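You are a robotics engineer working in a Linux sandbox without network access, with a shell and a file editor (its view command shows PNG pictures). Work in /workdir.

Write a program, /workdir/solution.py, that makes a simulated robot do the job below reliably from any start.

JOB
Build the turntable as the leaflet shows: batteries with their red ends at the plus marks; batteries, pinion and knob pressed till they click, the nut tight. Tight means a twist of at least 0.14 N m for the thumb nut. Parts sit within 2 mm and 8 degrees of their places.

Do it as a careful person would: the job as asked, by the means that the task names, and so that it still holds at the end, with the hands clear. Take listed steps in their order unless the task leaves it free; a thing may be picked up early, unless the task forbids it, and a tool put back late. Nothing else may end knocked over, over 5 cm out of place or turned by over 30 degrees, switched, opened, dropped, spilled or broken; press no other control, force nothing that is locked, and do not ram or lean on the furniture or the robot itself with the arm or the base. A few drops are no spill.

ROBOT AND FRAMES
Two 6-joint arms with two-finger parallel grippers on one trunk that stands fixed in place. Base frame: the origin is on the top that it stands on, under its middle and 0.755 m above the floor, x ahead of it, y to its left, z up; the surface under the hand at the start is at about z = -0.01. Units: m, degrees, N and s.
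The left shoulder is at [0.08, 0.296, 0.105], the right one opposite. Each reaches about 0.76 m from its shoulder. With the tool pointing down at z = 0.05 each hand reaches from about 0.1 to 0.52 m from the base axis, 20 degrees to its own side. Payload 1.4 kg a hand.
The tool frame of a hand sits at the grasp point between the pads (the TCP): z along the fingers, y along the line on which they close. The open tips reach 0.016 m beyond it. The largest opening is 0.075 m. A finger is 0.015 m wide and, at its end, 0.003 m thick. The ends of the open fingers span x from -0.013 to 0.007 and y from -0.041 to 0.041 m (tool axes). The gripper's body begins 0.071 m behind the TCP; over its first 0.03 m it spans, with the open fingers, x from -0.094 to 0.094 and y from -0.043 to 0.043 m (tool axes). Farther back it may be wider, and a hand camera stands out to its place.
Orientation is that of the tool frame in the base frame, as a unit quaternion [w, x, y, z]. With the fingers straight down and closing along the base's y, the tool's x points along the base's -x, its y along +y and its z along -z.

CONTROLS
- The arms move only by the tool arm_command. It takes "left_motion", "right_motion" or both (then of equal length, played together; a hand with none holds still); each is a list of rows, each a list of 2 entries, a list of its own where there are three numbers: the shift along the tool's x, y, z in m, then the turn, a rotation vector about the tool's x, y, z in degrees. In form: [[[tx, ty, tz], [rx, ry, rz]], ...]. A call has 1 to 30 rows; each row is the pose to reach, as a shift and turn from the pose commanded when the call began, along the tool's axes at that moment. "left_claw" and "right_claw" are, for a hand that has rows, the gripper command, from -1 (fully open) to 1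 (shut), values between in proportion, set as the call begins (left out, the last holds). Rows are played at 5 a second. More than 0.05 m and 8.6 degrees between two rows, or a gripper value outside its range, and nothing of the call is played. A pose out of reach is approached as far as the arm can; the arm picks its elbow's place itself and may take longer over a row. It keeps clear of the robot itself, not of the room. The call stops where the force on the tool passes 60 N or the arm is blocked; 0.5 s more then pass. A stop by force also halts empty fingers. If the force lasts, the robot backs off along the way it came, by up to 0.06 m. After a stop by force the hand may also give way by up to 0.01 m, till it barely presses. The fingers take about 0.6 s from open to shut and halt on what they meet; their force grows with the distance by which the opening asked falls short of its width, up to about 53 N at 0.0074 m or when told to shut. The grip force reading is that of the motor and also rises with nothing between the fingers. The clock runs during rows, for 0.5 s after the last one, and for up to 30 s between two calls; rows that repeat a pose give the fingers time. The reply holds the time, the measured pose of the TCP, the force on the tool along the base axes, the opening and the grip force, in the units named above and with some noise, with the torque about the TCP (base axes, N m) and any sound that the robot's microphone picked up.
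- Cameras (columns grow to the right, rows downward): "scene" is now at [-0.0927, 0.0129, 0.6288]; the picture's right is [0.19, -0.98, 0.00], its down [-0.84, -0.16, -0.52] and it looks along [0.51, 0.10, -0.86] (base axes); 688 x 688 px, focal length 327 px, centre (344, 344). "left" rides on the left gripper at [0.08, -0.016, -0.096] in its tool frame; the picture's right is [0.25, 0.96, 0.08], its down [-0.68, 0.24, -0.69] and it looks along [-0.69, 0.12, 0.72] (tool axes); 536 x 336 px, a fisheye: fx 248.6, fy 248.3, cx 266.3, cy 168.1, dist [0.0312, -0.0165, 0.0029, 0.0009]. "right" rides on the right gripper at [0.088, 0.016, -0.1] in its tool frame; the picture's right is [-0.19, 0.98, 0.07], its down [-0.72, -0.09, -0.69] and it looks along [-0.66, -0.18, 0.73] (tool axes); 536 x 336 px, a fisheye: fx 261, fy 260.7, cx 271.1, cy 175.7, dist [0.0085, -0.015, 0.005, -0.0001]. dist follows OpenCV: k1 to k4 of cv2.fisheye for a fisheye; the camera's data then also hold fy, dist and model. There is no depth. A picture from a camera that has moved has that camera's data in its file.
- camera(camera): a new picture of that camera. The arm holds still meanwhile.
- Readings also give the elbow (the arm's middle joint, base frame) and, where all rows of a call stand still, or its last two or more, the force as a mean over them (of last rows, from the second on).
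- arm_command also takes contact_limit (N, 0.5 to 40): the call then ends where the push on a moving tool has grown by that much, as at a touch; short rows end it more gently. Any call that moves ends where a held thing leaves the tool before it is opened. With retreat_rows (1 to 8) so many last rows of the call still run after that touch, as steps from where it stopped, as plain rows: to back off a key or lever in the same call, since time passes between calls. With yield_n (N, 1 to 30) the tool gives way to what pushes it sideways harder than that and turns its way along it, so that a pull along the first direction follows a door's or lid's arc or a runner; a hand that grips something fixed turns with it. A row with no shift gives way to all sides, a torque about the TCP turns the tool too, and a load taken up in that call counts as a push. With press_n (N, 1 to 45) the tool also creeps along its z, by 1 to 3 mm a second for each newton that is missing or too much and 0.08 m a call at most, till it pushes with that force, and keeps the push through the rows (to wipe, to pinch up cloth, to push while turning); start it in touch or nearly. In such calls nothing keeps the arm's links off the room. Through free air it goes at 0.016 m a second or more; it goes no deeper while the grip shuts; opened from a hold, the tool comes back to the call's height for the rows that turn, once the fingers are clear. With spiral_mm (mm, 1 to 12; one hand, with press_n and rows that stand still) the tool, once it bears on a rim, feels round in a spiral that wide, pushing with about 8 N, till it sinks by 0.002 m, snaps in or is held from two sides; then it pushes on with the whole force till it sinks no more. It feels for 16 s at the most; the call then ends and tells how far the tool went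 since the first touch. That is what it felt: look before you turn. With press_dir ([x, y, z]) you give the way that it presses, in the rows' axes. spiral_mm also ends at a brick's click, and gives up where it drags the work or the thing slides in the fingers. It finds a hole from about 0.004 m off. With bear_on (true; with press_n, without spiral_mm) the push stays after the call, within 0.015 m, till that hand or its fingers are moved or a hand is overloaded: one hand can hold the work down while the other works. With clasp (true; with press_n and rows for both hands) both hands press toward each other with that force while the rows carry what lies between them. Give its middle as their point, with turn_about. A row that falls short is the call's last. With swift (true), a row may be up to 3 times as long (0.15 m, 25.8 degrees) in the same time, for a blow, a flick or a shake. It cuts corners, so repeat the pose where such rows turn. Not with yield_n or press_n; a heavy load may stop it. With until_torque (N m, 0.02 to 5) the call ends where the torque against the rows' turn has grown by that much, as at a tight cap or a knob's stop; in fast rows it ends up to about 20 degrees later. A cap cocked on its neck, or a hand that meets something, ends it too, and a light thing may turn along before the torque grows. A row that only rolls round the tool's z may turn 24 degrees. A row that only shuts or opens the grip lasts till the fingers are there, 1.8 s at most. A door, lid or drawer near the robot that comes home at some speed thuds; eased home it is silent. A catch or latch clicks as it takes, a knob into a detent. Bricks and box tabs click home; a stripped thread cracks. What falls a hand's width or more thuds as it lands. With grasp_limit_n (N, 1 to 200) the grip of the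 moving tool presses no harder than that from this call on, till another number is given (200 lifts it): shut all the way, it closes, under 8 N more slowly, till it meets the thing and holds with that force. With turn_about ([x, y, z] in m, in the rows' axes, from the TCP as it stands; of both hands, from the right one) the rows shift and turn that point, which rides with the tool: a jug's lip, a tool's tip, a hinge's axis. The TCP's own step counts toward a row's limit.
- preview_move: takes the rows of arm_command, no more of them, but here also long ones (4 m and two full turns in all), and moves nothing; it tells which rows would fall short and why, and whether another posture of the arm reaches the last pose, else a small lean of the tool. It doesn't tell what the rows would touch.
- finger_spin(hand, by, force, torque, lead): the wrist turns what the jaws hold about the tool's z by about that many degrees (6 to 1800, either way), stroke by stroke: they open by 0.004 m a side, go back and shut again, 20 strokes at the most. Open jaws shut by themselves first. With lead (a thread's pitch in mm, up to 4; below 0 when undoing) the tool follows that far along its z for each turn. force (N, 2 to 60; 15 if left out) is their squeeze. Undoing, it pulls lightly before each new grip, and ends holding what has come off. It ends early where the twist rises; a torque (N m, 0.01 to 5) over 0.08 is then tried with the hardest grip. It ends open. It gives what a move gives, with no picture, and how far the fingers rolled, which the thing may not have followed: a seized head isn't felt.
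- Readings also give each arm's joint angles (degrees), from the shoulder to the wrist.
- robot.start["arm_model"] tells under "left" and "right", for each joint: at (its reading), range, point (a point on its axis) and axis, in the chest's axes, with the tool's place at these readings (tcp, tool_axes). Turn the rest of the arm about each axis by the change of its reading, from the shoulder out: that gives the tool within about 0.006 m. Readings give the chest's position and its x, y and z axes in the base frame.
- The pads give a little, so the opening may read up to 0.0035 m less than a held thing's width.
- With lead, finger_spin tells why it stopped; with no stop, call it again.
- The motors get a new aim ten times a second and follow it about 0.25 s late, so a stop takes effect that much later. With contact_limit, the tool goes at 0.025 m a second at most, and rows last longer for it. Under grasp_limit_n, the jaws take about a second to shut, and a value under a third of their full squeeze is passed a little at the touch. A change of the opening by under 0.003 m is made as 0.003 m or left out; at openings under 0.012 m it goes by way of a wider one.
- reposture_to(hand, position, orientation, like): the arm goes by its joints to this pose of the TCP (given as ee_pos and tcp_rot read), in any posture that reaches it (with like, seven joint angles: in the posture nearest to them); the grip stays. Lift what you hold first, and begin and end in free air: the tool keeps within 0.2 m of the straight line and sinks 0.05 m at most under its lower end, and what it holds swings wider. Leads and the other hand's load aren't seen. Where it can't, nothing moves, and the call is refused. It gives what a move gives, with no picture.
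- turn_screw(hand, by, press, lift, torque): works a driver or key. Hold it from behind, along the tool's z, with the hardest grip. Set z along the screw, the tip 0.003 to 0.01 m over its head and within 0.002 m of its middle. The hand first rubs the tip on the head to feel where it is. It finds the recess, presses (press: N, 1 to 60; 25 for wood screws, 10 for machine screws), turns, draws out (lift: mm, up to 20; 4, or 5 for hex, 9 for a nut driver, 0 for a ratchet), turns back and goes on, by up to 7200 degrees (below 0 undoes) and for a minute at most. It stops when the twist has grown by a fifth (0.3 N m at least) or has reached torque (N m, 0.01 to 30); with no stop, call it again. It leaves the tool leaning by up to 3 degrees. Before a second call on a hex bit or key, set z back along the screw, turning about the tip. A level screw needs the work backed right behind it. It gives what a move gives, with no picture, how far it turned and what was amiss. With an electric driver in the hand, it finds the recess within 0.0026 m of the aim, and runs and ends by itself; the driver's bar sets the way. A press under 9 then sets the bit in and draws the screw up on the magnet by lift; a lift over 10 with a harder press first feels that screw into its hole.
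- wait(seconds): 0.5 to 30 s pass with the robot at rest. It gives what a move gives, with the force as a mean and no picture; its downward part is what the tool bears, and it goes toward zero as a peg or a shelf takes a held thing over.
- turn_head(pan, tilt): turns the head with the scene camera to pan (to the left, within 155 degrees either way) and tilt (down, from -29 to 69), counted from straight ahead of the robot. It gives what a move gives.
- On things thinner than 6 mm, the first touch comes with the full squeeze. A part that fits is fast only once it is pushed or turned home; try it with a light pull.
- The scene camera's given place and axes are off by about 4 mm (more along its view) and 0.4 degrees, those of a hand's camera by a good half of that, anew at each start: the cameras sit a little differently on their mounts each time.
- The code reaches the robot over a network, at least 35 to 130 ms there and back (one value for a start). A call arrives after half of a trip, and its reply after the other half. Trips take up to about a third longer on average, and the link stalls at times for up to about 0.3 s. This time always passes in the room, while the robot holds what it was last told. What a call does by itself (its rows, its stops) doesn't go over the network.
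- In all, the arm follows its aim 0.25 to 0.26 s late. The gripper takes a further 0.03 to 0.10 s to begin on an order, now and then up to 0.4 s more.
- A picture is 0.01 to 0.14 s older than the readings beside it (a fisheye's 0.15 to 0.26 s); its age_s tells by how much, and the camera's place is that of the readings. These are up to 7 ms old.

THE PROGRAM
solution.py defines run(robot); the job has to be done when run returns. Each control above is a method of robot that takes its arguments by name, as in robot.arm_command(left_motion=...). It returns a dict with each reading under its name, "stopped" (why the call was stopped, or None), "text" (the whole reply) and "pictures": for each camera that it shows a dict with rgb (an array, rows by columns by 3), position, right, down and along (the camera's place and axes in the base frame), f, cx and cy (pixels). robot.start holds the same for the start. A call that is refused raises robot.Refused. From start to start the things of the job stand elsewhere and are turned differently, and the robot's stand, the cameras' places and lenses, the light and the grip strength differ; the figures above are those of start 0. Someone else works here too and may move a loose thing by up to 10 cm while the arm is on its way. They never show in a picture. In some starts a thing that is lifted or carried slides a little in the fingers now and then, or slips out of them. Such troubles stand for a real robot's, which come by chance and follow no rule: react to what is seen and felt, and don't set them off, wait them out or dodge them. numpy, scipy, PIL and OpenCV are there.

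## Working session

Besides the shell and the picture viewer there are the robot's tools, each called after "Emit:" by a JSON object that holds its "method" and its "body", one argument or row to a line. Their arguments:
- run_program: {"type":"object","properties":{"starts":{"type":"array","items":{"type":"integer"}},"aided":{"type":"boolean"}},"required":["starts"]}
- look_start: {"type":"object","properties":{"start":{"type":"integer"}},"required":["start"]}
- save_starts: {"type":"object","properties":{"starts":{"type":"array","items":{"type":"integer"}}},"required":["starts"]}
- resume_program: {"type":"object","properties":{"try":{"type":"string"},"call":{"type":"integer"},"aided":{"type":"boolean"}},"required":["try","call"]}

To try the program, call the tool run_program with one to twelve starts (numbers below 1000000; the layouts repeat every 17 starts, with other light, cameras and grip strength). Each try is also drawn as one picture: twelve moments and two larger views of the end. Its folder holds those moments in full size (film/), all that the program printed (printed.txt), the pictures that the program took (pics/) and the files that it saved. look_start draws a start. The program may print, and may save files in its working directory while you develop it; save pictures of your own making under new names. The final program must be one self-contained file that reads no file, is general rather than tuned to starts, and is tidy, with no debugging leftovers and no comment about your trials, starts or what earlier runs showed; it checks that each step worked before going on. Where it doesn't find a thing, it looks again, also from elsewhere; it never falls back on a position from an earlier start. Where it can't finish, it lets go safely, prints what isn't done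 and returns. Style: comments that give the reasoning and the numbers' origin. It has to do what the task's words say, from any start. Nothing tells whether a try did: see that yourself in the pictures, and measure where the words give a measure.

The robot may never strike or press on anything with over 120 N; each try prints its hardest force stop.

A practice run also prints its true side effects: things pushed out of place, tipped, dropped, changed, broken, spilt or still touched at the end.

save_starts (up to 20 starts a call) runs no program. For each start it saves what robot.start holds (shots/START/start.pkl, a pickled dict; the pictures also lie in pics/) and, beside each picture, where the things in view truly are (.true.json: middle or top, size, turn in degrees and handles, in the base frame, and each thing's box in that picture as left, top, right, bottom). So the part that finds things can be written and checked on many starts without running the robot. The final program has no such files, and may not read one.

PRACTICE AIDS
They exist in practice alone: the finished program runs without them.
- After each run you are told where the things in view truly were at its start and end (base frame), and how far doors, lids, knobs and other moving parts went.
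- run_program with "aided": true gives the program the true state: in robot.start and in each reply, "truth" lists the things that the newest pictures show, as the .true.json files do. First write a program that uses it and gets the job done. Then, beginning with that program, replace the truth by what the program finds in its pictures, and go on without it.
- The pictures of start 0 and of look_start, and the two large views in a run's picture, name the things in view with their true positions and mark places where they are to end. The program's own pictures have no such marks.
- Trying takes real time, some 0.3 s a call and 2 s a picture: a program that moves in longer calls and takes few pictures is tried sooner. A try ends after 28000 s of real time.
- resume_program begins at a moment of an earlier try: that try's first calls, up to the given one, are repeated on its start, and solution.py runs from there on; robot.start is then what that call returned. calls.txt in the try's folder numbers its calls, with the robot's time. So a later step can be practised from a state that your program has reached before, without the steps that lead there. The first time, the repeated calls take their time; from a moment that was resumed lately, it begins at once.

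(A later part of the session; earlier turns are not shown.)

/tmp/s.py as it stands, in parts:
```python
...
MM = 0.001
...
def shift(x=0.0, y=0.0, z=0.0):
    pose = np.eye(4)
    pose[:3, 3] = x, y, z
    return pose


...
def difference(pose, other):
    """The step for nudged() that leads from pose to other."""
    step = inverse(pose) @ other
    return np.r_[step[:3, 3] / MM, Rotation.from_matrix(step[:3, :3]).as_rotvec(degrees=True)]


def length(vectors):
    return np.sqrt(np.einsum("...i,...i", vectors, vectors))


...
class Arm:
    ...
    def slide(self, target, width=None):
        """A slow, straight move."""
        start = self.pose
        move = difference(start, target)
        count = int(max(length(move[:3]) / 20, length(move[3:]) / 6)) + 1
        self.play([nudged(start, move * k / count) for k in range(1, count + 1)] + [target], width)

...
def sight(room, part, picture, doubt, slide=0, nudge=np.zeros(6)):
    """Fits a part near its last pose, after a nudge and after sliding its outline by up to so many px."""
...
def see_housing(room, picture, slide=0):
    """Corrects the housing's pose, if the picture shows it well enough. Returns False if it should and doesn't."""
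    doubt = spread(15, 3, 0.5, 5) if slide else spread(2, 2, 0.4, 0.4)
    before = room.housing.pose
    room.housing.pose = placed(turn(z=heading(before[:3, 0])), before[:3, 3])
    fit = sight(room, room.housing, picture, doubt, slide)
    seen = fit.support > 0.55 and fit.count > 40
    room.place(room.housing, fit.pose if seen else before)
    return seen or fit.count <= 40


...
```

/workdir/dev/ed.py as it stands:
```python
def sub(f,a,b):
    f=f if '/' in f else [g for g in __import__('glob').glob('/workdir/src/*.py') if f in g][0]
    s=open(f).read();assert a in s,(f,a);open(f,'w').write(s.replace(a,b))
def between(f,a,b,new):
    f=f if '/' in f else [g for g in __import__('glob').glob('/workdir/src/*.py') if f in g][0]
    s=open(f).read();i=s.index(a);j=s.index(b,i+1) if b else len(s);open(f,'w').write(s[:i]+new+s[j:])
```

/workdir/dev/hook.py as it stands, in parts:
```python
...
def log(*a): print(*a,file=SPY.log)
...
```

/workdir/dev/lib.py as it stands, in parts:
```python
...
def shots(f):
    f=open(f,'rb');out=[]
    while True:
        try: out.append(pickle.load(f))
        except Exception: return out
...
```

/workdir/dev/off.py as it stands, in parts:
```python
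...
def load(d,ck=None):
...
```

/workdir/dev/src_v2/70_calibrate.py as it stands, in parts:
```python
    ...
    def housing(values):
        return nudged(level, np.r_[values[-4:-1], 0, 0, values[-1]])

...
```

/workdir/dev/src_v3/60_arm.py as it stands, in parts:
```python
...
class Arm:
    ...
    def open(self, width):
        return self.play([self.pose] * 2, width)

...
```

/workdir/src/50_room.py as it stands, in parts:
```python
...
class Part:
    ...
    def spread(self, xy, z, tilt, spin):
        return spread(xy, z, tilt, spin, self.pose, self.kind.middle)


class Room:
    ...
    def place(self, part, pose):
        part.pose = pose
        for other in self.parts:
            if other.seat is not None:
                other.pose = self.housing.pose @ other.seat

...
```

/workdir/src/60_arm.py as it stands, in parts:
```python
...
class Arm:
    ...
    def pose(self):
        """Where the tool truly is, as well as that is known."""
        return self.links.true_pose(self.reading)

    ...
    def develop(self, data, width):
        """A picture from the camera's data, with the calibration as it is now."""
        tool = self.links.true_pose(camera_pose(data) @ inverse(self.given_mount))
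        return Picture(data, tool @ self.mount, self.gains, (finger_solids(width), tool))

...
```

```bash
cd /workdir && cat > /tmp/d5.py <<'E'
import sys;sys.path.insert(0,'/workdir/dev')
from off import *
for f in sorted(glob.glob('/workdir/runs/05[012]_*/log.txt')+glob.glob('/workdir/runs/047_*/log.txt')):
    S=[(float(l.split()[-2]),int(l.split()[-1])) for l in open(f) if l.startswith('housing')]
    S=[s for s,c in S if c>150]
    if S: print(f.split('/')[-2],np.percentile(S,[0,5,50]),end='; ')
print()
for d in ('052_start50','051_start25'):
    d='/workdir/runs/'+d;sh={s['n']:s for s in shots(d+'/shots.pk')};L=open(d+'/log.txt').read().split('\n')
    ck=None;first=False
    for l in L:
        if l.startswith('CHECKPOINT'): ck=int(l.split(' t ')[0].split()[-1]);name=l.split()[1];first=True
        if 'camera' in l: n=int(l.split()[0][1:])
        if l.startswith('housing') and first and name in('motor','red','speed','thumb'):
            first=False;job=pickle.load(open(f'{d}/ck{ck}.pkl','rb'));room=job.room;arm=job.arms[0];pic=arm.develop(sh[n],sh[n]['read']['left_gripper_width']*1e3);p0=room.housing.pose.copy();o=[]
            for dx,dy in((0,0),(4,0),(0,8),(12,12),(0,-30),(50,0),(-60,60)):
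                room.place(room.housing,shift(dx*MM,dy*MM)@p0)
                a=sight(room,room.housing,pic,spread(2,2,.4,.4),0);b=sight(room,room.housing,pic,spread(15,3,.5,5),30)
                o.append(f'{a.support:.2f}({length(difference(p0,a.pose)):.0f}) {b.support:.2f}({length(difference(p0,b.pose)):.0f})')
            print(name,' | '.join(o))
E
python /tmp/d5.py
```

```text
047_start45 [0.52 0.69 0.77]; 047_start46 [0.52 0.66 0.75]; 047_start49 [0.76 0.76 0.8 ]; 047_start52 [0.53 0.66 0.77]; 047_start55 [0.44 0.59 0.77]; 047_start56 [0.55 0.65 0.75]; 047_start57 [0.56 0.61 0.74]; 047_start58 [0.76 0.77 0.79]; 047_start77 [0.5  0.66 0.75]; 050_start62 [0.15 0.61 0.75]; 050_start63 [0.67 0.71 0.78]; 050_start65 [0.53 0.63 0.75]; 050_start66 [0.62 0.66 0.79]; 050_start72 [0.6  0.67 0.78]; 050_start74 [0.48 0.63 0.75]; 050_start75 [0.66 0.68 0.75]; 050_start80 [0.6  0.69 0.77]; 050_start81 [0.62 0.65 0.78]; 051_start166 [0.63 0.68 0.78]; 051_start182 [0.57 0.65 0.74]; 051_start19 [0.67 0.69 0.77]; 051_start199 [0.54 0.66 0.77]; 051_start25 [0.54 0.66 0.76]; 051_start27 [0.56 0.61 0.74]; 051_start79 [0.65 0.69 0.77]; 052_start35 [0.52 0.65 0.74]; 052_start36 [0.61 0.64 0.77]; 052_start50 [0.53 0.56 0.73]; 052_start67 [0.72 0.73 0.83]; 052_start84 [0.72 0.73 0.78]; 
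motor 0.77(3) 0.76(3) | 0.72(3) 0.73(3) | 0.75(3) 0.76(3) | 0.19(15) 0.69(3) | 0.25(31) 0.41(8) | 0.24(52) 0.35(26) | 0.11(85) 0.19(67)
red 0.68(1) 0.68(1) | 0.66(1) 0.65(1) | 0.17(8) 0.65(1) | 0.18(17) 0.59(1) | 0.19(28) 0.63(1) | 0.25(51) 0.35(26) | 0.12(85) 0.17(103)
speed 0.64(1) 0.65(1) | 0.60(1) 0.64(1) | 0.30(7) 0.66(1) | 0.15(19) 0.61(1) | 0.12(31) 0.64(1) | 0.11(50) 0.15(31) | 0.01(85) 0.09(109)
thumb 0.76(3) 0.77(3) | 0.75(3) 0.77(3) | 0.32(8) 0.76(3) | 0.06(17) 0.76(3) | 0.20(31) 0.49(9) | 0.06(50) 0.21(73) | 0.08(85) 0.10(93)
motor 0.80(3) 0.80(3) | 0.76(3) 0.76(3) | 0.81(3) 0.81(3) | 0.23(16) 0.74(3) | 0.30(31) 0.53(4) | 0.29(52) 0.38(26) | 0.16(84) 0.21(101)
red 0.71(2) 0.71(2) | 0.68(2) 0.69(2) | 0.25(8) 0.68(2) | 0.20(18) 0.65(2) | 0.25(29) 0.66(2) | 0.24(49) 0.40(26) | 0.16(86) 0.18(91)
speed 0.64(2) 0.63(2) | 0.70(2) 0.64(2) | 0.27(6) 0.63(2) | 0.16(18) 0.41(7) | 0.21(31) 0.64(2) | 0.09(51) 0.18(30) | 0.07(86) 0.12(111)
thumb 0.75(2) 0.75(2) | 0.75(2) 0.75(2) | 0.43(4) 0.75(2) | 0.10(16) 0.74(2) | 0.14(31) 0.43(10) | 0.11(50) 0.25(24) | 0.09(86) 0.13(96)
```

```bash
cd /workdir && cat > /tmp/e3.py <<'E'
import sys;sys.path.insert(0,'/workdir/dev')
from ed import *
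sub('90_',"""    seen = fit.support > 0.55 and fit.count > 40
""","""    # A wrong pose finds edges for up to 0.43 of the outline, or 0.53 if it may slide.
    seen = fit.support > (0.55 if slide else 0.47) and fit.count > 40
""")
sub('90_',"""    return seen or fit.count <= 40
""","""    # A clear view has over 300 points of the outline; past the held platter there are far fewer.
    return seen or fit.count < 150
""")
E
python /tmp/e3.py; python dev/build.py /tmp/s.py; dev/fat "troubles=8"; tail -3 solution.py; cat dev/sm.py dev/odd; python -c "
for L in range(17): print(L,[n for n in range(200,330) if n%17==L])"
```

```text
undefined set() unused set()
unused in outline {'eye'}
2342 lines
    global SPY
    SPY=Spy(robot,n);return SPY
def run(robot): dev_run(robot,troubles=8)
# compact summary of a run's log: one line a leg
import sys,re,glob
def nums(s): return [float(x) for x in re.findall(r'-?\d+\.?\d*(?:e-?\d+)?',s)]
for d in sum([sorted(glob.glob('/workdir/runs/'+a+('' if 'start' in a else '_*'))) for a in sys.argv[1:]],[]):
    print('==',d.split('/')[-1]);o=[];pecks=0;sup=[];hs=[];last=None
    def flush():
        global o,pecks,sup,hs
        if o: print(*o,*([f'load{min(sup):.2f}'] if sup else []),*([f'hous{min(hs):.2f}'] if hs else []))
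        o=[];pecks=0;sup=[];hs=[]
    for l in open(d+'/log.txt'):
        l=l.rstrip()
        if l.startswith('CHECKPOINT'): flush();m=re.match(r'CHECKPOINT (.*) (\d+) t (\S+) cpu (\d+)',l);o=[m[1],'#'+m[2]];last=l
        elif l.startswith('FIND') and not re.search(r'[a-z] 0 0\.[6-9]',l): o.append(' '.join(l.split('[')[0].split()[1:])+';')
        elif l.startswith('loose'): o.append('m'+l.split()[-1][1:])
        elif l.startswith('at grasp'): o.append('g')
        elif l.startswith('ends'): o.append('ends%.1f/%.1f'%tuple(nums(l.replace('float32','').replace('float64',''))[:2]))
        elif l.startswith('release'): o.append('rel'+l.split()[1])
        elif l.startswith('PECK ['): pecks+=1
        elif l.startswith(('LOWER','TROUBLE','NUT','SEAT')):
            if pecks: o.append(f'P{pecks}');pecks=0
            if l[0]=='L': o.append(f'low{nums(l)[2]:.1f}')
            elif l[0]=='S': n=nums(l);o.append(f'SEAT{n[2]:.1f}/{n[-2]}')
            elif l[0]=='N': o.append('n')
            else: o.append(l[:90])
        elif l.startswith('load'): sup.append(nums(l)[-2])
        elif l.startswith('housing'): hs.append(nums(l)[-2])
        elif l.startswith('down'): o.append(f'down{nums(l)[2]:.1f}')
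        elif l.startswith(('TIGHT','BUILT','Traceback','NOTE')): o.append(l[:120])
        elif 'heard' in l: o.append('<'+l.split('heard:')[1].strip()[:30]+' F'+str(nums(l.split(' F ')[1])[2])+'>')
        elif 'out of reach,' in l: o.append('OOR'+l.split()[0])
        elif 'leant' in l: o.append('LEANT'+l.split()[0])
    flush();print(last)
#!/bin/bash
# only the unusual legs of runs
python /workdir/dev/sm.py "$@" | sed 's/NOTE refit [0-9. ]*//g' | grep -v "^[a-z ]* #[0-9]* m\.[5-9][0-9]* m\.[5-9][0-9]* g rel[0-3]\.[0-9] \(P[1-3] \(low[-0-9.]* \)\{1,3\}\(<snap F[0-9.]*> \)\?SEAT-\?[01]\.[0-9]/0\.[5-9][0-9]*\|down[-0-9.]* m\.[5-9][0-9]*\) load" | cut -c1-${W:-210}
0 [204, 221, 238, 255, 272, 289, 306, 323]
1 [205, 222, 239, 256, 273, 290, 307, 324]
2 [206, 223, 240, 257, 274, 291, 308, 325]
3 [207, 224, 241, 258, 275, 292, 309, 326]
4 [208, 225, 242, 259, 276, 293, 310, 327]
5 [209, 226, 243, 260, 277, 294, 311, 328]
6 [210, 227, 244, 261, 278, 295, 312, 329]
7 [211, 228, 245, 262, 279, 296, 313]
8 [212, 229, 246, 263, 280, 297, 314]
9 [213, 230, 247, 264, 281, 298, 315]
10 [214, 231, 248, 265, 282, 299, 316]
11 [215, 232, 249, 266, 283, 300, 317]
12 [216, 233, 250, 267, 284, 301, 318]
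13 [200, 217, 234, 251, 268, 285, 302, 319]
14 [201, 218, 235, 252, 269, 286, 303, 320]
15 [202, 219, 236, 253, 270, 287, 304, 321]
16 [203, 220, 237, 254, 271, 288, 305, 322]
```

```bash
cd /workdir && cat > dev/odd <<'E'
#!/bin/bash
# only the unusual legs of runs
python /workdir/dev/sm.py "$@" | sed 's/NOTE refit [0-9. ]*//g' | grep -Ev "^[a-z ]* #[0-9]* m\.[4-9][0-9]* m\.[4-9][0-9]* g (g )?rel[0-4]\.[0-9] (P[1-4] (low[-0-9.]* ){1,3}(<snap F[0-9.]*>|SEAT-?[01]\.[0-9]/0\.[5-9][0-9]*)|down[-0-9.]* m\.[5-9][0-9]*) load" | cut -c1-${W:-210}
E
dev/odd 051_start25
```

```text
== 051_start25
battery #131 m.85 m.85 g g g TROUBLE the hand doesn't get down to the battery
red gear #494 m.7 m.62 g rel1.1 P1 low29.4 low29.4 low7.8 low-0.8 SEAT-0.8/0.67 load0.49 hous0.75
ball post #663 m.83 m.79 TROUBLE the hand has met something
platter #734 m.93 m.93 g g g rel0.1 P2 low0.7 SEAT0.3/0.86 load0.89 hous0.54
speed knob #786 m.99 m.99 g rel0.5 <snap F5.2> P1 low-0.1 load0.77 hous0.54
thumb nut #821 m.85 m.79 g rel0.4 P3 n n n n n n n n n n TIGHT [0.   0.   0.12 0.22 0.41 0.35] SEAT-0.2/0.81 BUILT load0.87 hous0.75
CHECKPOINT thumb nut 821 t 1165.7 cpu 228 09:26:29
```

Emit:
{"method": "run_program", "body": {
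  "starts": [203,220,211,215,204,212,206,208,207,213]
}}

```text
start 203: the simulator could not run this start; take another

start 220: the simulator could not run this start; take another

start 211: the program ran to its end; ended at 1292 s after 1045 calls; force stops 0; side effects: the hand isn't clear of spin post2; picture: runs/053_start211/film.png
truly, at the start (base frame, m): motor middle [0.215, -0.216, 0.018], turned 179.0 degrees; blue gear middle [0.228, 0.357, 0.009], turned -160.0 degrees; yellow gear middle [0.181, 0.617, 0.009], turned -111.0 degrees; red gear middle [0.218, 0.444, 0.01], turned 118.0 degrees; ball post middle [0.17, 0.446, 0.025], turned -171.0 degrees; ball post middle [0.149, 0.238, 0.025], turned 152.0 degrees; ball post middle [0.172, 0.485, 0.025], turned -135.0 degrees; ball post middle [0.121, 0.629, 0.025], turned -87.0 degrees; platter middle [0.413, -0.301, 0.013], turned 82.0 degrees; pinion middle [0.267, -0.24, 0.008], turned -110.0 degrees; battery middle [0.495, -0.018, 0.009], turned 96.0 degrees; battery middle [0.205, -0.27, 0.009], turned -140.0 degrees; battery middle [0.449, -0.143, 0.009], turned 174.0 degrees; thumb nut middle [0.372, 0.066, 0.0], turned -132.0 degrees; speed knob middle [0.212, -0.317, 0.01], turned -34.0 degrees; turntable leaflet middle [0.358, 0.538, 0.134], turned -84.0 degrees
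truly, at the end (base frame, m): motor middle [0.297, 0.261, 0.024], turned -105.0 degrees; blue gear middle [0.313, 0.239, 0.038], turned -171.0 degrees; yellow gear middle [0.306, 0.211, 0.044], turned -154.0 degrees; red gear middle [0.27, 0.207, 0.055], turned -18.0 degrees; ball post middle [0.329, 0.275, 0.031], turned 75.0 degrees; ball post middle [0.149, 0.238, 0.025], turned 152.0 degrees; ball post middle [0.342, 0.152, 0.031], turned 147.0 degrees; ball post middle [0.211, 0.138, 0.031], turned -122.0 degrees; platter middle [0.413, -0.301, 0.013], turned 82.0 degrees; pinion middle [0.297, 0.261, 0.036], turned -35.0 degrees; battery middle [0.218, 0.201, 0.019], turned -85.0 degrees; battery middle [0.244, 0.204, 0.019], turned -84.0 degrees; battery middle [0.193, 0.198, 0.019], turned -84.0 degrees; thumb nut middle [0.372, 0.066, 0.0], turned -132.0 degrees; speed knob middle [0.212, -0.317, 0.01], turned -34.0 degrees; turntable housing middle [0.27, 0.207, 0.045], turned -84.0 degrees
Trying again, as the battery leaves the hand less room than it seemed.
Trying again, as the blue gear isn't where it was.
Trying again, as a pose was out of reach.
Trying again, as a pose was out of reach.
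Trying again, as a pose was out of reach.
Trying again, as a pose was out of reach.
Trying again, as a pose was out of reach.
Trying again, as a pose was out of reach.
Trying again, as a pose was out of reach.
ended Halt('troubles')

start 215: the program ran to its end; ended at 1440 s after 978 calls; force stops 0; side effects: none; picture: runs/053_start215/film.png
truly, at the start (base frame, m): motor middle [0.18, -0.161, 0.02], turned -18.0 degrees; blue gear middle [0.262, 0.625, 0.011], turned -67.0 degrees; yellow gear middle [0.268, 0.348, 0.011], turned 95.0 degrees; red gear middle [0.265, 0.42, 0.013], turned -42.0 degrees; ball post middle [0.225, 0.36, 0.027], turned -55.0 degrees; ball post middle [0.165, 0.234, 0.018], turned 6.0 degrees; ball post middle [0.204, 0.435, 0.027], turned -119.0 degrees; ball post middle [0.128, 0.497, 0.018], turned -37.0 degrees; platter middle [0.421, -0.343, 0.015], turned 143.0 degrees; pinion middle [0.248, 0.02, 0.001], turned 7.0 degrees; battery middle [0.353, -0.021, 0.002], turned -10.0 degrees; battery middle [0.478, -0.056, 0.011], turned -147.0 degrees; battery middle [0.42, -0.04, 0.011], turned -111.0 degrees; thumb nut middle [0.189, -0.283, 0.012], turned 87.0 degrees; speed knob middle [0.164, -0.339, 0.012], turned -121.0 degrees; turntable housing middle [0.298, 0.167, 0.047], turned -92.0 degrees
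truly, at the end (base frame, m): motor middle [0.331, 0.217, 0.026], turned -56.0 degrees; ball post middle [0.233, 0.231, 0.033], turned -126.0 degrees; platter middle [0.297, 0.166, 0.067], turned 155.0 degrees; battery middle [0.219, 0.169, 0.021], turned -91.0 degrees; battery middle [0.245, 0.168, 0.021], turned -92.0 degrees; thumb nut middle [0.297, 0.167, 0.086], turned -23.0 degrees; speed knob middle [0.211, 0.08, 0.054], turned -124.0 degrees; turntable leaflet middle [0.429, 0.483, 0.137], turned -92.0 degrees; turntable housing middle [0.297, 0.167, 0.047], turned -92.0 degrees; blue backdrop board middle [0.346, 0.122, 0.005], turned -92.0 degrees
built

start 204: the simulator could not run this start; take another

start 212: the program ran to its end; ended at 1542 s after 965 calls; force stops 0; side effects: none; picture: runs/053_start212/film.png
truly, at the start (base frame, m): motor middle [0.184, -0.146, 0.015], turned -137.0 degrees; blue gear middle [0.292, 0.321, 0.006], turned -135.0 degrees; yellow gear middle [0.316, 0.534, 0.006], turned 114.0 degrees; red gear middle [0.31, 0.433, 0.008], turned -58.0 degrees; ball post middle [0.238, 0.329, 0.022], turned 26.0 degrees; ball post middle [0.249, 0.431, 0.022], turned 50.0 degrees; ball post middle [0.204, 0.197, 0.022], turned 11.0 degrees; ball post middle [0.23, 0.55, 0.022], turned -145.0 degrees; platter middle [0.407, -0.337, 0.01], turned 22.0 degrees; pinion middle [0.274, -0.059, -0.004], turned 90.0 degrees; battery middle [0.482, -0.112, 0.006], turned -27.0 degrees; battery middle [0.15, -0.264, 0.004], turned 4.0 degrees; battery middle [0.496, -0.05, 0.006], turned -173.0 degrees; thumb nut middle [0.391, -0.089, -0.002], turned -102.0 degrees; speed knob middle [0.385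, 0.0, -0.002], turned 96.0 degrees; turntable housing middle [0.316, 0.161, 0.042], turned -94.0 degrees
truly, at the end (base frame, m): ball post middle [0.255, 0.227, 0.028], turned 180.0 degrees; platter middle [0.316, 0.16, 0.062], turned -121.0 degrees; battery middle [0.238, 0.166, 0.017], turned -94.0 degrees; thumb nut middle [0.316, 0.161, 0.082], turned -105.0 degrees; speed knob middle [0.226, 0.078, 0.049], turned 81.0 degrees; turntable leaflet middle [0.461, 0.471, 0.132], turned -94.0 degrees; turntable housing middle [0.316, 0.161, 0.042], turned -94.0 degrees; blue backdrop board middle [0.363, 0.114, 0.0], turned -94.0 degrees; carton leaflet middle [0.225, -0.326, -0.212], turned 176.0 degrees
Trying again, as the hand doesn't get down to the battery.
Trying again, as the battery isn't where it was.
built

start 206: the program ran to its end; ended at 1469 s after 942 calls; force stops 0; side effects: none; picture: runs/053_start206/film.png
truly, at the start (base frame, m): motor middle [0.292, 0.034, 0.012], turned 138.0 degrees; blue gear middle [0.018, 0.524, 0.003], turned -24.0 degrees; yellow gear middle [0.238, 0.374, 0.012], turned 179.0 degrees; red gear middle [0.237, 0.462, 0.013], turned 143.0 degrees; ball post middle [0.173, 0.408, 0.028], turned 10.0 degrees; ball post middle [0.146, 0.425, 0.028], turned 131.0 degrees; ball post middle [0.138, 0.506, 0.028], turned 140.0 degrees; ball post middle [0.223, 0.602, 0.028], turned -10.0 degrees; platter middle [0.374, -0.292, 0.016], turned 16.0 degrees; pinion middle [0.206, 0.001, 0.002], turned -163.0 degrees; battery middle [0.467, -0.15, 0.012], turned 152.0 degrees; battery middle [0.161, 0.015, 0.003], turned 70.0 degrees; battery middle [0.476, -0.03, 0.012], turned 36.0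 degrees; thumb nut middle [0.185, -0.273, 0.01], turned 134.0 degrees; speed knob middle [0.313, -0.132, 0.013], turned -165.0 degrees; turntable leaflet middle [0.372, 0.552, 0.137], turned -85.0 degrees
truly, at the end (base frame, m): ball post middle [0.336, 0.29, 0.034], turned -23.0 degrees; ball post middle [0.205, 0.278, 0.034], turned -52.0 degrees; platter middle [0.275, 0.222, 0.068], turned 71.0 degrees; battery middle [0.198, 0.216, 0.023], turned -85.0 degrees; thumb nut middle [0.276, 0.222, 0.087], turned -97.0 degrees; speed knob middle [0.199, 0.126, 0.055], turned 115.0 degrees; turntable leaflet middle [0.372, 0.552, 0.137], turned -85.0 degrees; turntable housing middle [0.276, 0.222, 0.048], turned -85.0 degrees; blue backdrop board middle [0.329, 0.184, 0.005], turned -85.0 degrees
built

start 208: the program ran to its end; ended at 1373 s after 972 calls; force stops 0; side effects: none; picture: runs/053_start208/film.png
truly, at the start (base frame, m): motor middle [0.298, 0.048, 0.008], turned -165.0 degrees; blue gear middle [0.224, 0.656, 0.008], turned 106.0 degrees; yellow gear middle [0.284, 0.378, 0.008], turned 151.0 degrees; red gear middle [0.289, 0.438, 0.01], turned -70.0 degrees; ball post middle [0.209, 0.39, 0.024], turned -82.0 degrees; ball post middle [0.186, 0.419, 0.024], turned 13.0 degrees; ball post middle [0.206, 0.443, 0.024], turned 46.0 degrees; ball post middle [0.201, 0.62, 0.024], turned -111.0 degrees; platter middle [0.395, -0.33, 0.012], turned -42.0 degrees; pinion middle [0.139, -0.206, -0.002], turned -98.0 degrees; battery middle [0.26, -0.378, 0.009], turned 140.0 degrees; battery middle [0.472, -0.108, 0.009], turned -10.0 degrees; battery middle [0.376, -0.068, 0.0], turned -127.0 degrees; thumb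 nut middle [0.161, -0.356, 0.005], turned 165.0 degrees; speed knob middle [0.381, -0.01, 0.0], turned 85.0 degrees; turntable leaflet middle [0.425, 0.511, 0.134], turned -90.0 degrees
truly, at the end (base frame, m): motor middle [0.333, 0.242, 0.023], turned -164.0 degrees; ball post middle [0.366, 0.253, 0.03], turned -163.0 degrees; ball post middle [0.234, 0.254, 0.03], turned -137.0 degrees; platter middle [0.3, 0.192, 0.064], turned 155.0 degrees; battery middle [0.248, 0.192, 0.019], turned -91.0 degrees; thumb nut middle [0.3, 0.192, 0.084], turned -85.0 degrees; speed knob middle [0.215, 0.104, 0.052], turned 71.0 degrees; turntable leaflet middle [0.425, 0.511, 0.134], turned -90.0 degrees; turntable housing middle [0.3, 0.192, 0.044], turned -91.0 degrees; blue backdrop board middle [0.35, 0.148, 0.002], turned -90.0 degrees; carton leaflet middle [0.239, -0.299, -0.21], turned 180.0 degrees
built

start 207: the simulator could not run this start; take another

start 213: the program ran to its end; ended at 1377 s after 959 calls; force stops 0; side effects: none; picture: runs/053_start213/film.png
truly, at the start (base frame, m): motor middle [0.332, 0.054, 0.01], turned -10.0 degrees; blue gear middle [0.172, 0.65, 0.01], turned 82.0 degrees; yellow gear middle [0.253, 0.368, 0.01], turned -70.0 degrees; red gear middle [0.246, 0.456, 0.011], turned 31.0 degrees; ball post middle [0.182, 0.372, 0.025], turned 116.0 degrees; ball post middle [0.177, 0.437, 0.025], turned 128.0 degrees; ball post middle [0.162, 0.482, 0.025], turned 65.0 degrees; ball post middle [0.183, 0.603, 0.025], turned -11.0 degrees; platter middle [0.43, -0.292, 0.014], turned 24.0 degrees; pinion middle [0.324, -0.13, 0.009], turned -8.0 degrees; battery middle [0.487, 0.024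, 0.01], turned 4.0 degrees; battery middle [0.397, -0.064, 0.007], turned -86.0 degrees; battery middle [0.357, -0.018, 0.001], turned -98.0 degrees; thumb nut middle [0.231, -0.346, 0.01], turned 97.0 degrees; speed knob middle [0.236, -0.252, 0.011], turned -7.0 degrees; turntable leaflet middle [0.381, 0.547, 0.135], turned -85.0 degrees
truly, at the end (base frame, m): ball post middle [0.356, 0.162, 0.031], turned 62.0 degrees; ball post middle [0.224, 0.151, 0.031], turned -28.0 degrees; platter middle [0.285, 0.218, 0.066], turned 159.0 degrees; battery middle [0.207, 0.212, 0.02], turned -85.0 degrees; thumb nut middle [0.285, 0.218, 0.085], turned -76.0 degrees; speed knob middle [0.208, 0.123, 0.053], turned 58.0 degrees; turntable leaflet middle [0.381, 0.547, 0.135], turned -85.0 degrees; turntable housing middle [0.285, 0.218, 0.045], turned -86.0 degrees; blue backdrop board middle [0.338, 0.18, 0.003], turned -85.0 degrees
truly, parts that move: top sink unit drawer slides from 0 (shut) to 475 (open) mm: 0 at the start, 0 to 0 on the way, 0 at the end
built
```

```bash
cd /workdir; dev/odd 053; W=230 dev/tr 053_start211 3 14 30
```

```text
== 053_start206
battery #236 m.85 m.73 g g g rel2.5 down2.8 m.84 load0.89
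speed knob #732 m.99 m.0 g rel0.3 P1 low3.2 <snap F24.4> load0.77 hous0.56
thumb nut #808 m.69 m.54 g rel0.4 P3 n n n n n n n n n n TIGHT [ 0.   -0.07  0.05  0.14  0.15  0.17  0.15  0.16  0.14  0.2   0.16  0.2   0.21  0.18  0.19  0.17] n TIGHT [ 0.   -0.04  0.05  0.16  0.22  0.3   0.4
CHECKPOINT thumb nut 808 t 1186.3 cpu 173 11:16:25
== 053_start208
thumb nut #844 m.86 m.6 g rel0.4 P3 n n n n n n n n n n TIGHT [ 0.   -0.11  0.02  0.04  0.15  0.14  0.16  0.15  0.13  0.16  0.17  0.16  0.13  0.13  0.16  0.18] n TIGHT [0.   0.17 0.21 0.21 0.2  0.19 0.21 0.36 0
CHECKPOINT thumb nut 844 t 1110.8 cpu 164 11:14:22
== 053_start211
battery #132 m.78 m.7 TROUBLE the battery leaves the hand less room than it seemed
blue gear #475 m.72 m.77 g TROUBLE the blue gear isn't where it was
ball post #763 m.67 m.74 OOR#784 OOR#785 OOR#786 OOR#787 TROUBLE a pose was out of reach
ball post #788 m.68 m.66 OOR#842 OOR#843 OOR#844 OOR#845 TROUBLE a pose was out of reach
ball post #846 m.75 m.74 OOR#854 TROUBLE a pose was out of reach
ball post #855 m.69 m.8 OOR#923 OOR#924 OOR#925 OOR#926 TROUBLE a pose was out of reach
ball post #927 m.68 m.72 OOR#940 TROUBLE a pose was out of reach
ball post #941 m.67 OOR#1020 m.79 OOR#1022 TROUBLE a pose was out of reach OOR#1023
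ball post #1023 m.62 m.73 OOR#1042 OOR#1043 OOR#1044 OOR#1045 TROUBLE a pose was out of reach Traceback (most recent call last): Traceback (most recent call last):
CHECKPOINT ball post 1023 t 1267.4 cpu 257 11:16:26
== 053_start212
battery #132 m.77 m.87 g g g TROUBLE the hand doesn't get down to the battery
battery #187 m.86 m.0 TROUBLE the battery isn't where it was
red gear #523 m.66 m.63 g rel1.3 P1 low29.0 low29.1 low8.0 low-1.1 SEAT-0.9/0.74 load0.55 hous0.73
ball post #651 m.79 m.86 g rel0.1 P1 low5.4 low5.5 low5.7 low6.2 low6.2 SEAT0.2/0.77 load0.35 hous0.68
thumb nut #857 m.89 m.83 g g rel0.4 P2 n n n n n n n n n n TIGHT [0.   0.06 0.11 0.1  0.21 0.34 0.41 0.37] SEAT-0.0/0.88 BUILT load0.85 hous0.79
CHECKPOINT thumb nut 857 t 1297.5 cpu 246 11:18:08
== 053_start213
thumb nut #781 m.82 m.6 g rel0.5 P3 n n n n n n n n n n TIGHT [ 0.   -0.06  0.04  0.1   0.14  0.13  0.15  0.13  0.14  0.08  0.1   0.19  0.19  0.22  0.28  0.34] n TIGHT [ 0.   -0.02  0.06  0.14  0.14  0.17  0.1 
CHECKPOINT thumb nut 781 t 1058.5 cpu 158 11:14:18
== 053_start215
battery 0 0.55; battery 1 0.81;
battery #216 m.51 m.37 g rel2.7 down6.4 m.62 load0.85
motor #278 m.64 m.6 g g g rel0.3 P2 low-0.3 SEAT0.1/0.88 load0.69 hous0.77
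thumb nut #841 m.81 m.67 g rel0.4 P6 n n n n n n n n n n TIGHT [ 0.   -0.04 -0.02  0.07  0.13  0.11  0.2   0.15  0.18  0.18  0.18  0.19  0.2   0.17  0.16  0.15] n TIGHT [ 0.   -0.02  0.09  0.18  0.19  0.3   0.3
CHECKPOINT thumb nut 841 t 1160.2 cpu 203 11:16:12
 #764 t1031.1 l 13 [142.6 233.8 -58.6] {'claw': 0.2} -> [220. 419.5 151. ] F [1.2, 0.1, 0.4] w 29.6 0.1 
plan ball post [149.45 238.1 22.7 ] 1 inf []
 #778 t1041.0 l 2 [1.2 1.2 0.8] {'claw': 0.31} -> [218.3 419.4 150.6] F [0.5, 1.4, 0.5] w 25.6 0.1 
plan ball post [149.45 238.1 22.7 ] 1.3 5.6 [[149.0, 238.0, 1.0], (0, 0.0, 29.0), [197.0, 261.0, 8.0]]
first grasp 3.5 z [-0. -0. -1.] y [0.62 -0.79 0. ] 26
 #780 t1048.0 l 27 [155.6 -145.8 69.6] {'claw': 0.31} -> [184.1 204.7 97.5] F [1.1, -1.5, 1.9] w 25.6 0.0 
loose ball post [-1.86 0.21 0.61] [-0.47 0.9 -0.01] 0.82 50 mark 0.67
 #782 t1049.5 l 3 [-1.6 -42.6 22.1] -> [158.3 236.7 78.2] F [2.6, -0.2, 0.6] w 25.6 0.1 
loose ball post [-0.33 -0.92 0.42] [-0.36 0.58 0.06] 0.87 62 mark 0.74
cramp 3.2 2.4 2.3
 #784 t1050.7 l 3 [-0.8 -7.3 22.7] -> [150.5 242.6 62.3] F [2.3, 0.5, 1.8] w 25.6 0.1 left hand out of reach, approached as far as the arm can: row 2 (row 2: the arm would meet the robot's body; short by 0.006 m and 0.0 degrees)
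 #785 t1051.5 l 2 [1.2 1.6 6. ] -> [150.7 241.6 59.6] F [-2.2, -0.7, 0.5] w 25.6 0.0 left hand out of reach, approached as far as the arm can: row 1 (row 1: the arm would meet the robot's body; short by 0.004 m and 0.0 degrees)
 #786 t1052.3 l 2 [1.5 0.5 3.4] -> [151.1 242. 59.7] F [-1.2, -0.5, 0.2] w 25.6 0.2 left hand out of reach, approached as far as the arm can: row 1 (row 1: the arm would meet the robot's body; short by 0.004 m and 0.0 degrees)
 #787 t1053.1 l 2 [1.3 -0.8 17.6] -> [151.1 242. 59.7] F [-0.4, -0.2, 1.0] w 25.6 0.0 left hand out of reach, approached as far as the arm can: row 1 (row 1: the arm would meet the robot's body; short by 0.018 m and 0.0 degrees)
TROUBLE a pose was out of reach
 #788 t1054.5 l 4 [-1.2 3.5 -40.1] -> [156. 239.1 95.7] F [0.0, 1.0, -0.1] w 25.6 0.0 
CHECKPOINT ball post 788 t 1054.5 cpu 190 11:12:45
 #789 t1064.3 l 30 [152.1 -112.4 -60.9] {'claw': 0.2} -> [219.8 420.2 151.6] F [-1.4, -1.8, -2.5] w 29.6 0.1 
 #790 t1065.1 l 1 [1.4 0.5 1.4] {'claw': 0.2} -> [218.9 420.4 151.4] F [2.0, 1.5, 2.3] w 29.6 0.0 
plan ball post [147.83 237.71 23.72] 1 inf []
 #814 t1077.7 l 2 [0.8 -0.2 1.2] {'claw': 0.31} -> [217.6 419. 149.8] F [1.2, 1.3, 0.4] w 25.6 0.2 
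 #817 t1079.2 l 2 [-1. 0. -0.5] {'claw': 0.2} -> [217.8 419.3 150. ] F [0.2, 0.1, 1.3] w 29.6 0.1 
 #819 t1080.4 l 2 [-0.7 -0.1 -0.3] {'claw': 0.31} -> [217.8 419.3 150. ] F [0.9, 0.8, 0.4] w 25.6 0.1 
 #821 t1083.5 l 2 [-0.7 -0.1 -0.3] {'claw': 0.2} -> [217.7 419.3 150.1] F [-0.5, 0.2, -1.2] w 29.6 0.0 
 #824 t1084.8 l 2 [-0.7 -0.1 -0.2] {'claw': 0.31} -> [218.1 419.5 150.7] F [-0.5, -1.0, -0.9] w 25.6 0.1 
 #826 t1086.0 l 2 [-0.3 -0. 0.4] {'claw': 0.2} -> [218.6 420. 150.1] F [-0.9, -0.7, -0.4] w 29.6 0.0 
 #828 t1087.2 l 2 [0.4 -0.1 -0.1] {'claw': 0.31} -> [218.6 419.7 150.2] F [-0.4, -0.1, -1.0] w 25.6 0.0 
 #834 t1089.0 l 2 [0.2 0.1 -0. ] {'claw': 0.2} -> [218.7 419.9 150.4] F [0.8, 0.3, -0.5] w 29.6 0.1 
 #836 t1090.2 l 2 [0.4 0. 0.2] {'claw': 0.07} -> [218.3 419.4 150.8] F [-0.6, -1.6, -0.9] w 34.8 0.0 
plan ball post [147.83 237.71 23.72] 1.3 6.7 [[147.0, 237.0, 2.0], (0, 0.0, 29.0), [197.0, 261.0, 8.0]]
first grasp 4.6 z [-0.03 -0.01 -1. ] y [0.58 -0.81 -0. ] 26
 #838 t1097.6 l 28 [160.1 -144.6 68. ] {'claw': 0.31} -> [182.1 203. 98.6] F [1.7, 0.4, 1.8] w 25.6 0.1 
loose ball post [0.07 0.12 0.19] [0.25 0.76 -0.01] 0.84 50 mark 0.68
 #840 t1099.0 l 3 [-0.7 -43.4 22.6] -> [155.8 238. 79.7] F [0.9, -0.9, 0.8] w 25.6 0.0 
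loose ball post [-0.07 0.49 -0.81] [-0.04 -1.11 0.01] 0.82 60 mark 0.66
cramp 3.3 3.0 0.9
 #842 t1100.2 l 3 [0.9 -4.6 24.5] -> [151.8 242. 65.3] F [-0.2, -0.5, 1.7] w 25.6 0.0 left hand out of reach, approached as far as the arm can: row 2 (row 2: the arm would meet the robot's body; short by 0.011 m and 0.0 degrees)
 #843 t1101.0 l 2 [1.1 0. 9.9] -> [151.8 241.6 65.4] F [0.8, 0.0, 1.4] w 25.6 0.0 left hand out of reach, approached as far as the arm can: row 1 (row 1: the arm would meet the robot's body; short by 0.011 m and 1.0 degrees)
 #844 t1101.8 l 2 [1.3 -0.4 10. ] -> [151.8 241.6 65.4] F [-0.5, -0.1, -0.3] w 25.6 0.0 left hand out of reach, approached as far as the arm can: row 1 (row 1: the arm would meet the robot's body; short by 0.01 m and 1.0 degrees)
 #845 t1102.6 l 3 [1.8 -1.7 24.1] -> [151.8 241.6 65.4] F [-0.3, -0.4, 1.0] w 25.6 0.0 left hand out of reach, approached as far as the arm can: row 1 (row 1: the arm would meet the robot's body; short by 0.013 m and 1.0 degrees)
TROUBLE a pose was out of reach
 #846 t1104.0 l 4 [-1.2 3.2 -39.2] -> [155.5 238.8 99.4] F [1.2, 0.2, -0.6] w 25.6 0.1 
CHECKPOINT ball post 846 t 1104.0 cpu 208 11:13:37
 #847 t1114.2 l 30 [149.5 -91. -61.1] {'claw': 0.2} -> [230.9 398.4 153.7] F [-0.1, -1.5, -1.2] w 29.6 0.0 
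 #848 t1115.2 l 2 [-0.1 24.8 2.4] {'claw': 0.2} -> [217.2 420. 151.3] F [1.1, -0.9, 0.2] w 29.6 0.1 
```

```bash
cd /workdir && grep -E "#(7[67][0-9]|83[0-9]) " runs/053_start211/log.txt | cut -c1-330; grep -E "^plan|^first" runs/053_start211/log.txt | tail -22
```

```text
  #760 t1023.1 l 2 [ 0.  -0.  -0.4]  -> [210.4 145.3  48.4] F [-0.4, 0.6, -0.2] w 14.6 54.2  
  #761 t1024.5 l 3 [0. 0. 0.] {'claw': 0.44} -> [210.4 145.3  48.4] F [-1.2, -0.1, 0.9] w 20.7 0.1  
  #762 t1026.0 l 4 [  2.7  -1.9 -44.8]  -> [210.3 146.4  89.3] F [-0.5, -1.1, -1.0] w 20.7 0.1  
  #763 camera left
  #764 t1031.1 l 13 [142.6 233.8 -58.6] {'claw': 0.2} -> [220.  419.5 151. ] F [1.2, 0.1, 0.4] w 29.6 0.1  
  #765 preview left hand would fall short: row 6, 7, 8, 9, 10, 11, 12, 13, 14, 15, 16, 17, 18, 19, 20, 21, 22, 23, 24 (row 6: the arm would meet the robot's body; short by 0.01 m and 103.0 degrees; no clear posture reaches the last pose from here; it does with the tool turned by [26.0, 15.0, -2.0] degrees about th
  #766 preview left hand would fall short: row 7, 8, 9, 10, 11, 12, 13, 14, 15, 16, 17, 18, 19, 20, 21, 22, 23, 24 (row 7: the arm would meet the robot's body; short by 0.004 m and 0.0 degrees; no clear posture reaches the last pose from here; it does with the tool turned by [22.0, 20.0, -1.0] degrees about the ba
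  #767 preview left hand would fall short: row 6, 7, 8, 9, 10, 11, 12, 13, 14, 15, 16, 17, 18, 19, 20, 21, 22, 23, 24 (row 6: the arm would meet the robot's body; short by 0.01 m and 107.0 degrees; no clear posture reaches the last pose from here; it does with the tool turned by [24.0, 17.0, -1.0] degrees about th
  #768 preview left hand would fall short: row 7, 8, 9, 10, 11, 12, 13, 14, 15, 16, 17, 18, 19, 20, 21, 22, 23, 24, 25 (row 7: the arm would meet the robot's body; short by 0.009 m and 100.0 degrees; no clear posture reaches the last pose from here)
  #769 preview left hand would fall short: row 6, 7, 8, 9, 10, 11, 12, 13, 14, 15, 16, 17, 18, 19, 20, 21, 22, 23, 24 (row 6: the arm would meet the robot's body; short by 0.009 m and 120.0 degrees; no clear posture reaches the last pose from here; it does with the tool turned by [5.0, 29.0, 6.0] degrees about the
  #770 preview left hand would fall short: row 6, 7, 8, 9, 10, 11, 12, 13, 14, 15, 16, 17, 18, 19, 20, 21, 22, 23, 24 (row 6: the arm would meet the robot's body; short by 0.009 m and 115.0 degrees; no clear posture reaches the last pose from here)
  #771 preview left hand would fall short: row 7, 8, 9, 10, 11, 12, 13, 14, 15, 16, 17, 18, 19, 20, 21, 22, 23, 24 (row 7: the arm would meet the robot's body; short by 0.004 m and 0.0 degrees; no clear posture reaches the last pose from here; it does with the tool turned by [22.0, 19.0, 6.0] degrees about the bas
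  #772 preview left hand would fall short: row 7, 8, 9, 10, 11, 12, 13, 14, 15, 16, 17, 18, 19, 20, 21, 22, 23, 24, 25 (row 7: the arm would meet the robot's body; short by 0.008 m and 109.0 degrees; no clear posture reaches the last pose from here)
  #773 preview left hand would fall short: row 6, 7, 8, 9, 10, 11, 12, 13, 14, 15, 16, 17, 18, 19, 20, 21, 22, 23, 24 (row 6: the arm would meet the robot's body; short by 0.007 m and 120.0 degrees; no clear posture reaches the last pose from here; it does with the tool turned by [7.0, 27.0, 10.0] degrees about th
  #774 preview left hand would fall short: row 6, 7, 8, 9, 10, 11, 12, 13, 14, 15, 16, 17, 18, 19, 20, 21, 22, 23, 24 (row 6: the arm would meet the robot's body; short by 0.008 m and 125.0 degrees; no clear posture reaches the last pose from here; it does with the tool turned by [4.0, 28.0, 10.0] degrees about th
  #775 preview left hand would fall short: row 7, 8, 9, 10, 11, 12, 13, 14, 15, 16, 17, 18, 19, 20, 21, 22, 23, 24, 25 (row 7: the arm would meet the robot's body; short by 0.006 m and 115.0 degrees; no clear posture reaches the last pose from here)
  #776 preview left hand would fall short: row 8, 10, 12, 14, 15, 16, 17, 18, 19, 20, 21, 22, 23, 24 (row 8: the arm would meet the robot's body; short by 0.008 m and 0.0 degrees; no clear posture reaches the last pose from here; it does with the tool turned by [-2.0, 28.0, 11.0] degrees about the base axes)
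  #777 preview left hand would fall short: row 7, 8, 9, 10, 11, 12, 13, 14, 15, 16, 17, 18, 19, 20, 21, 22, 23, 24, 25 (row 7: the arm would meet the robot's body; short by 0.008 m and 102.0 degrees; no clear posture reaches the last pose from here; it does with the tool turned by [28.0, 9.0, -2.0] degrees about t
  #778 t1041.0 l 2 [1.2 1.2 0.8] {'claw': 0.31} -> [218.3 419.4 150.6] F [0.5, 1.4, 0.5] w 25.6 0.1  
  #779 preview left hand would fall short: row 6, 7, 8, 9, 10, 11, 12, 13, 14, 15, 16, 17, 18, 19, 20, 21, 22, 23, 24 (row 6: joint 4, 6 at its end (1 is at the shoulder); short by 0.01 m and 106.0 degrees; no clear posture reaches the last pose from here; it does with the tool turned by [24.0, 17.0, -1.0] degrees
  #830 preview left hand would fall short: row 15, 16, 17, 18, 19, 20, 21, 22, 23, 24 (row 15: the arm would meet the robot's body; short by 0.012 m and 0.0 degrees; no clear posture reaches the last pose from here; it does with the tool turned by [9.0, 11.0, 3.0] degrees about the base axes)
  #831 preview left hand would fall short: row 12, 13, 14, 15, 16, 17, 18, 19, 20, 21, 22, 23, 24 (row 12: the arm would meet the robot's body; short by 0.01 m and 0.0 degrees; no clear posture reaches the last pose from here; it does with the tool turned by [21.0, 21.0, 5.0] degrees about the base axes)
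  #832 preview left hand would fall short: row 18, 20, 22, 23, 24 (row 18: the arm would meet the robot's body; short by 0.006 m and 0.0 degrees; no clear posture reaches the last pose from here; it does with the tool turned by [8.0, 12.0, 3.0] degrees about the base axes)
  #833 preview left hand would fall short: row 6, 7, 8, 9, 10, 11, 12, 13, 14, 15, 16, 17, 18, 19, 20, 21, 22, 23, 24 (row 6: the arm would meet the robot's body; short by 0.009 m and 107.0 degrees; no clear posture reaches the last pose from here; it does with the tool turned by [26.0, 13.0, 4.0] degrees about th
  #834 t1089.0 l 2 [ 0.2  0.1 -0. ] {'claw': 0.2} -> [218.7 419.9 150.4] F [0.8, 0.3, -0.5] w 29.6 0.1  
  #835 preview left hand would fall short: row 19, 20, 21, 22, 23, 24 (row 19: the arm would meet the robot's body; short by 0.012 m and 0.0 degrees; no clear posture reaches the last pose from here; it does with the tool turned by [12.0, 9.0, 2.0] degrees about the base axes)
  #836 t1090.2 l 2 [0.4 0.  0.2] {'claw': 0.07} -> [218.3 419.4 150.8] F [-0.6, -1.6, -0.9] w 34.8 0.0  
  #837 preview left hand would fall short: row 5, 6, 7, 8, 9, 10, 11, 12, 13, 14, 15, 16, 17, 18, 19, 20, 21, 22, 23, 24, 25 (row 5: joint 4 at its end (1 is at the shoulder); short by 0.015 m and 19.0 degrees; no clear posture reaches the last pose from here; it does with the tool turned by [16.0, 23.0, 11.0] deg
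  #838 t1097.6 l 28 [ 160.1 -144.6   68. ] {'claw': 0.31} -> [182.1 203.   98.6] F [1.7, 0.4, 1.8] w 25.6 0.1  
  #839 camera left
plan ball post [118.11 631.96  27.84] 1 inf []
plan ball post [149.45 238.1   22.7 ] 1 inf []
plan ball post [118.11 631.96  27.84] 1 2.3 [[118.0, 632.0, 6.0], (0, 0.0, 29.0), [210.0, 137.0, 8.0]]
first grasp 0.2 z [ 0.  0. -1.] y [-0.09  1.    0.  ] 30
plan ball post [149.45 238.1   22.7 ] 1 inf []
plan ball post [149.45 238.1   22.7 ] 1.3 5.6 [[149.0, 238.0, 1.0], (0, 0.0, 29.0), [197.0, 261.0, 8.0]]
first grasp 3.5 z [-0. -0. -1.] y [ 0.62 -0.79  0.  ] 26
plan ball post [147.83 237.71  23.72] 1 inf []
plan ball post [147.83 237.71  23.72] 1.3 6.7 [[147.0, 237.0, 2.0], (0, 0.0, 29.0), [197.0, 261.0, 8.0]]
first grasp 4.6 z [-0.03 -0.01 -1.  ] y [ 0.58 -0.81 -0.  ] 26
plan ball post [147.7  238.24  23.1 ] 1 8.1 [[147.0, 238.0, 1.0], (0, 0.0, 29.0), [197.0, 261.0, 8.0]]
first grasp 6.0 z [-0.02 -0.01 -1.  ] y [ 0.57 -0.82 -0.  ] 30
plan ball post [147.14 238.52  22.29] 1 inf []
plan ball post [147.14 238.52  22.29] 1.3 7.9 [[147.0, 238.0, 0.0], (0, 0.0, 29.0), [197.0, 261.0, 8.0]]
first grasp 5.8 z [-0.02 -0.01 -1.  ] y [ 0.59 -0.8  -0.01] 26
plan ball post [148.1  238.24  23.65] 1 10.3 [[148.0, 238.0, 2.0], (0, 0.0, 29.0), [197.0, 261.0, 8.0]]
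first grasp 8.2 z [-0.02 -0.01 -1.  ] y [ 0.56 -0.83 -0.  ] 30
plan ball post [148.07 238.29  23.2 ] 1 inf []
plan ball post [148.07 238.29  23.2 ] 1.3 9.6 [[148.0, 238.0, 1.0], (0, 12.0, 30.0), [197.0, 261.0, 8.0]]
first grasp 5.5 z [ 0.09  0.37 -0.93] y [ 0.26 -0.91 -0.33] 35
plan ball post [148.57 237.81  23.82] 1 12.1 [[148.0, 238.0, 2.0], (0, 0.0, 29.0), [197.0, 261.0, 8.0]]
first grasp 10.1 z [-0.03  0.   -1.  ] y [ 0.62 -0.79 -0.02] 30
```

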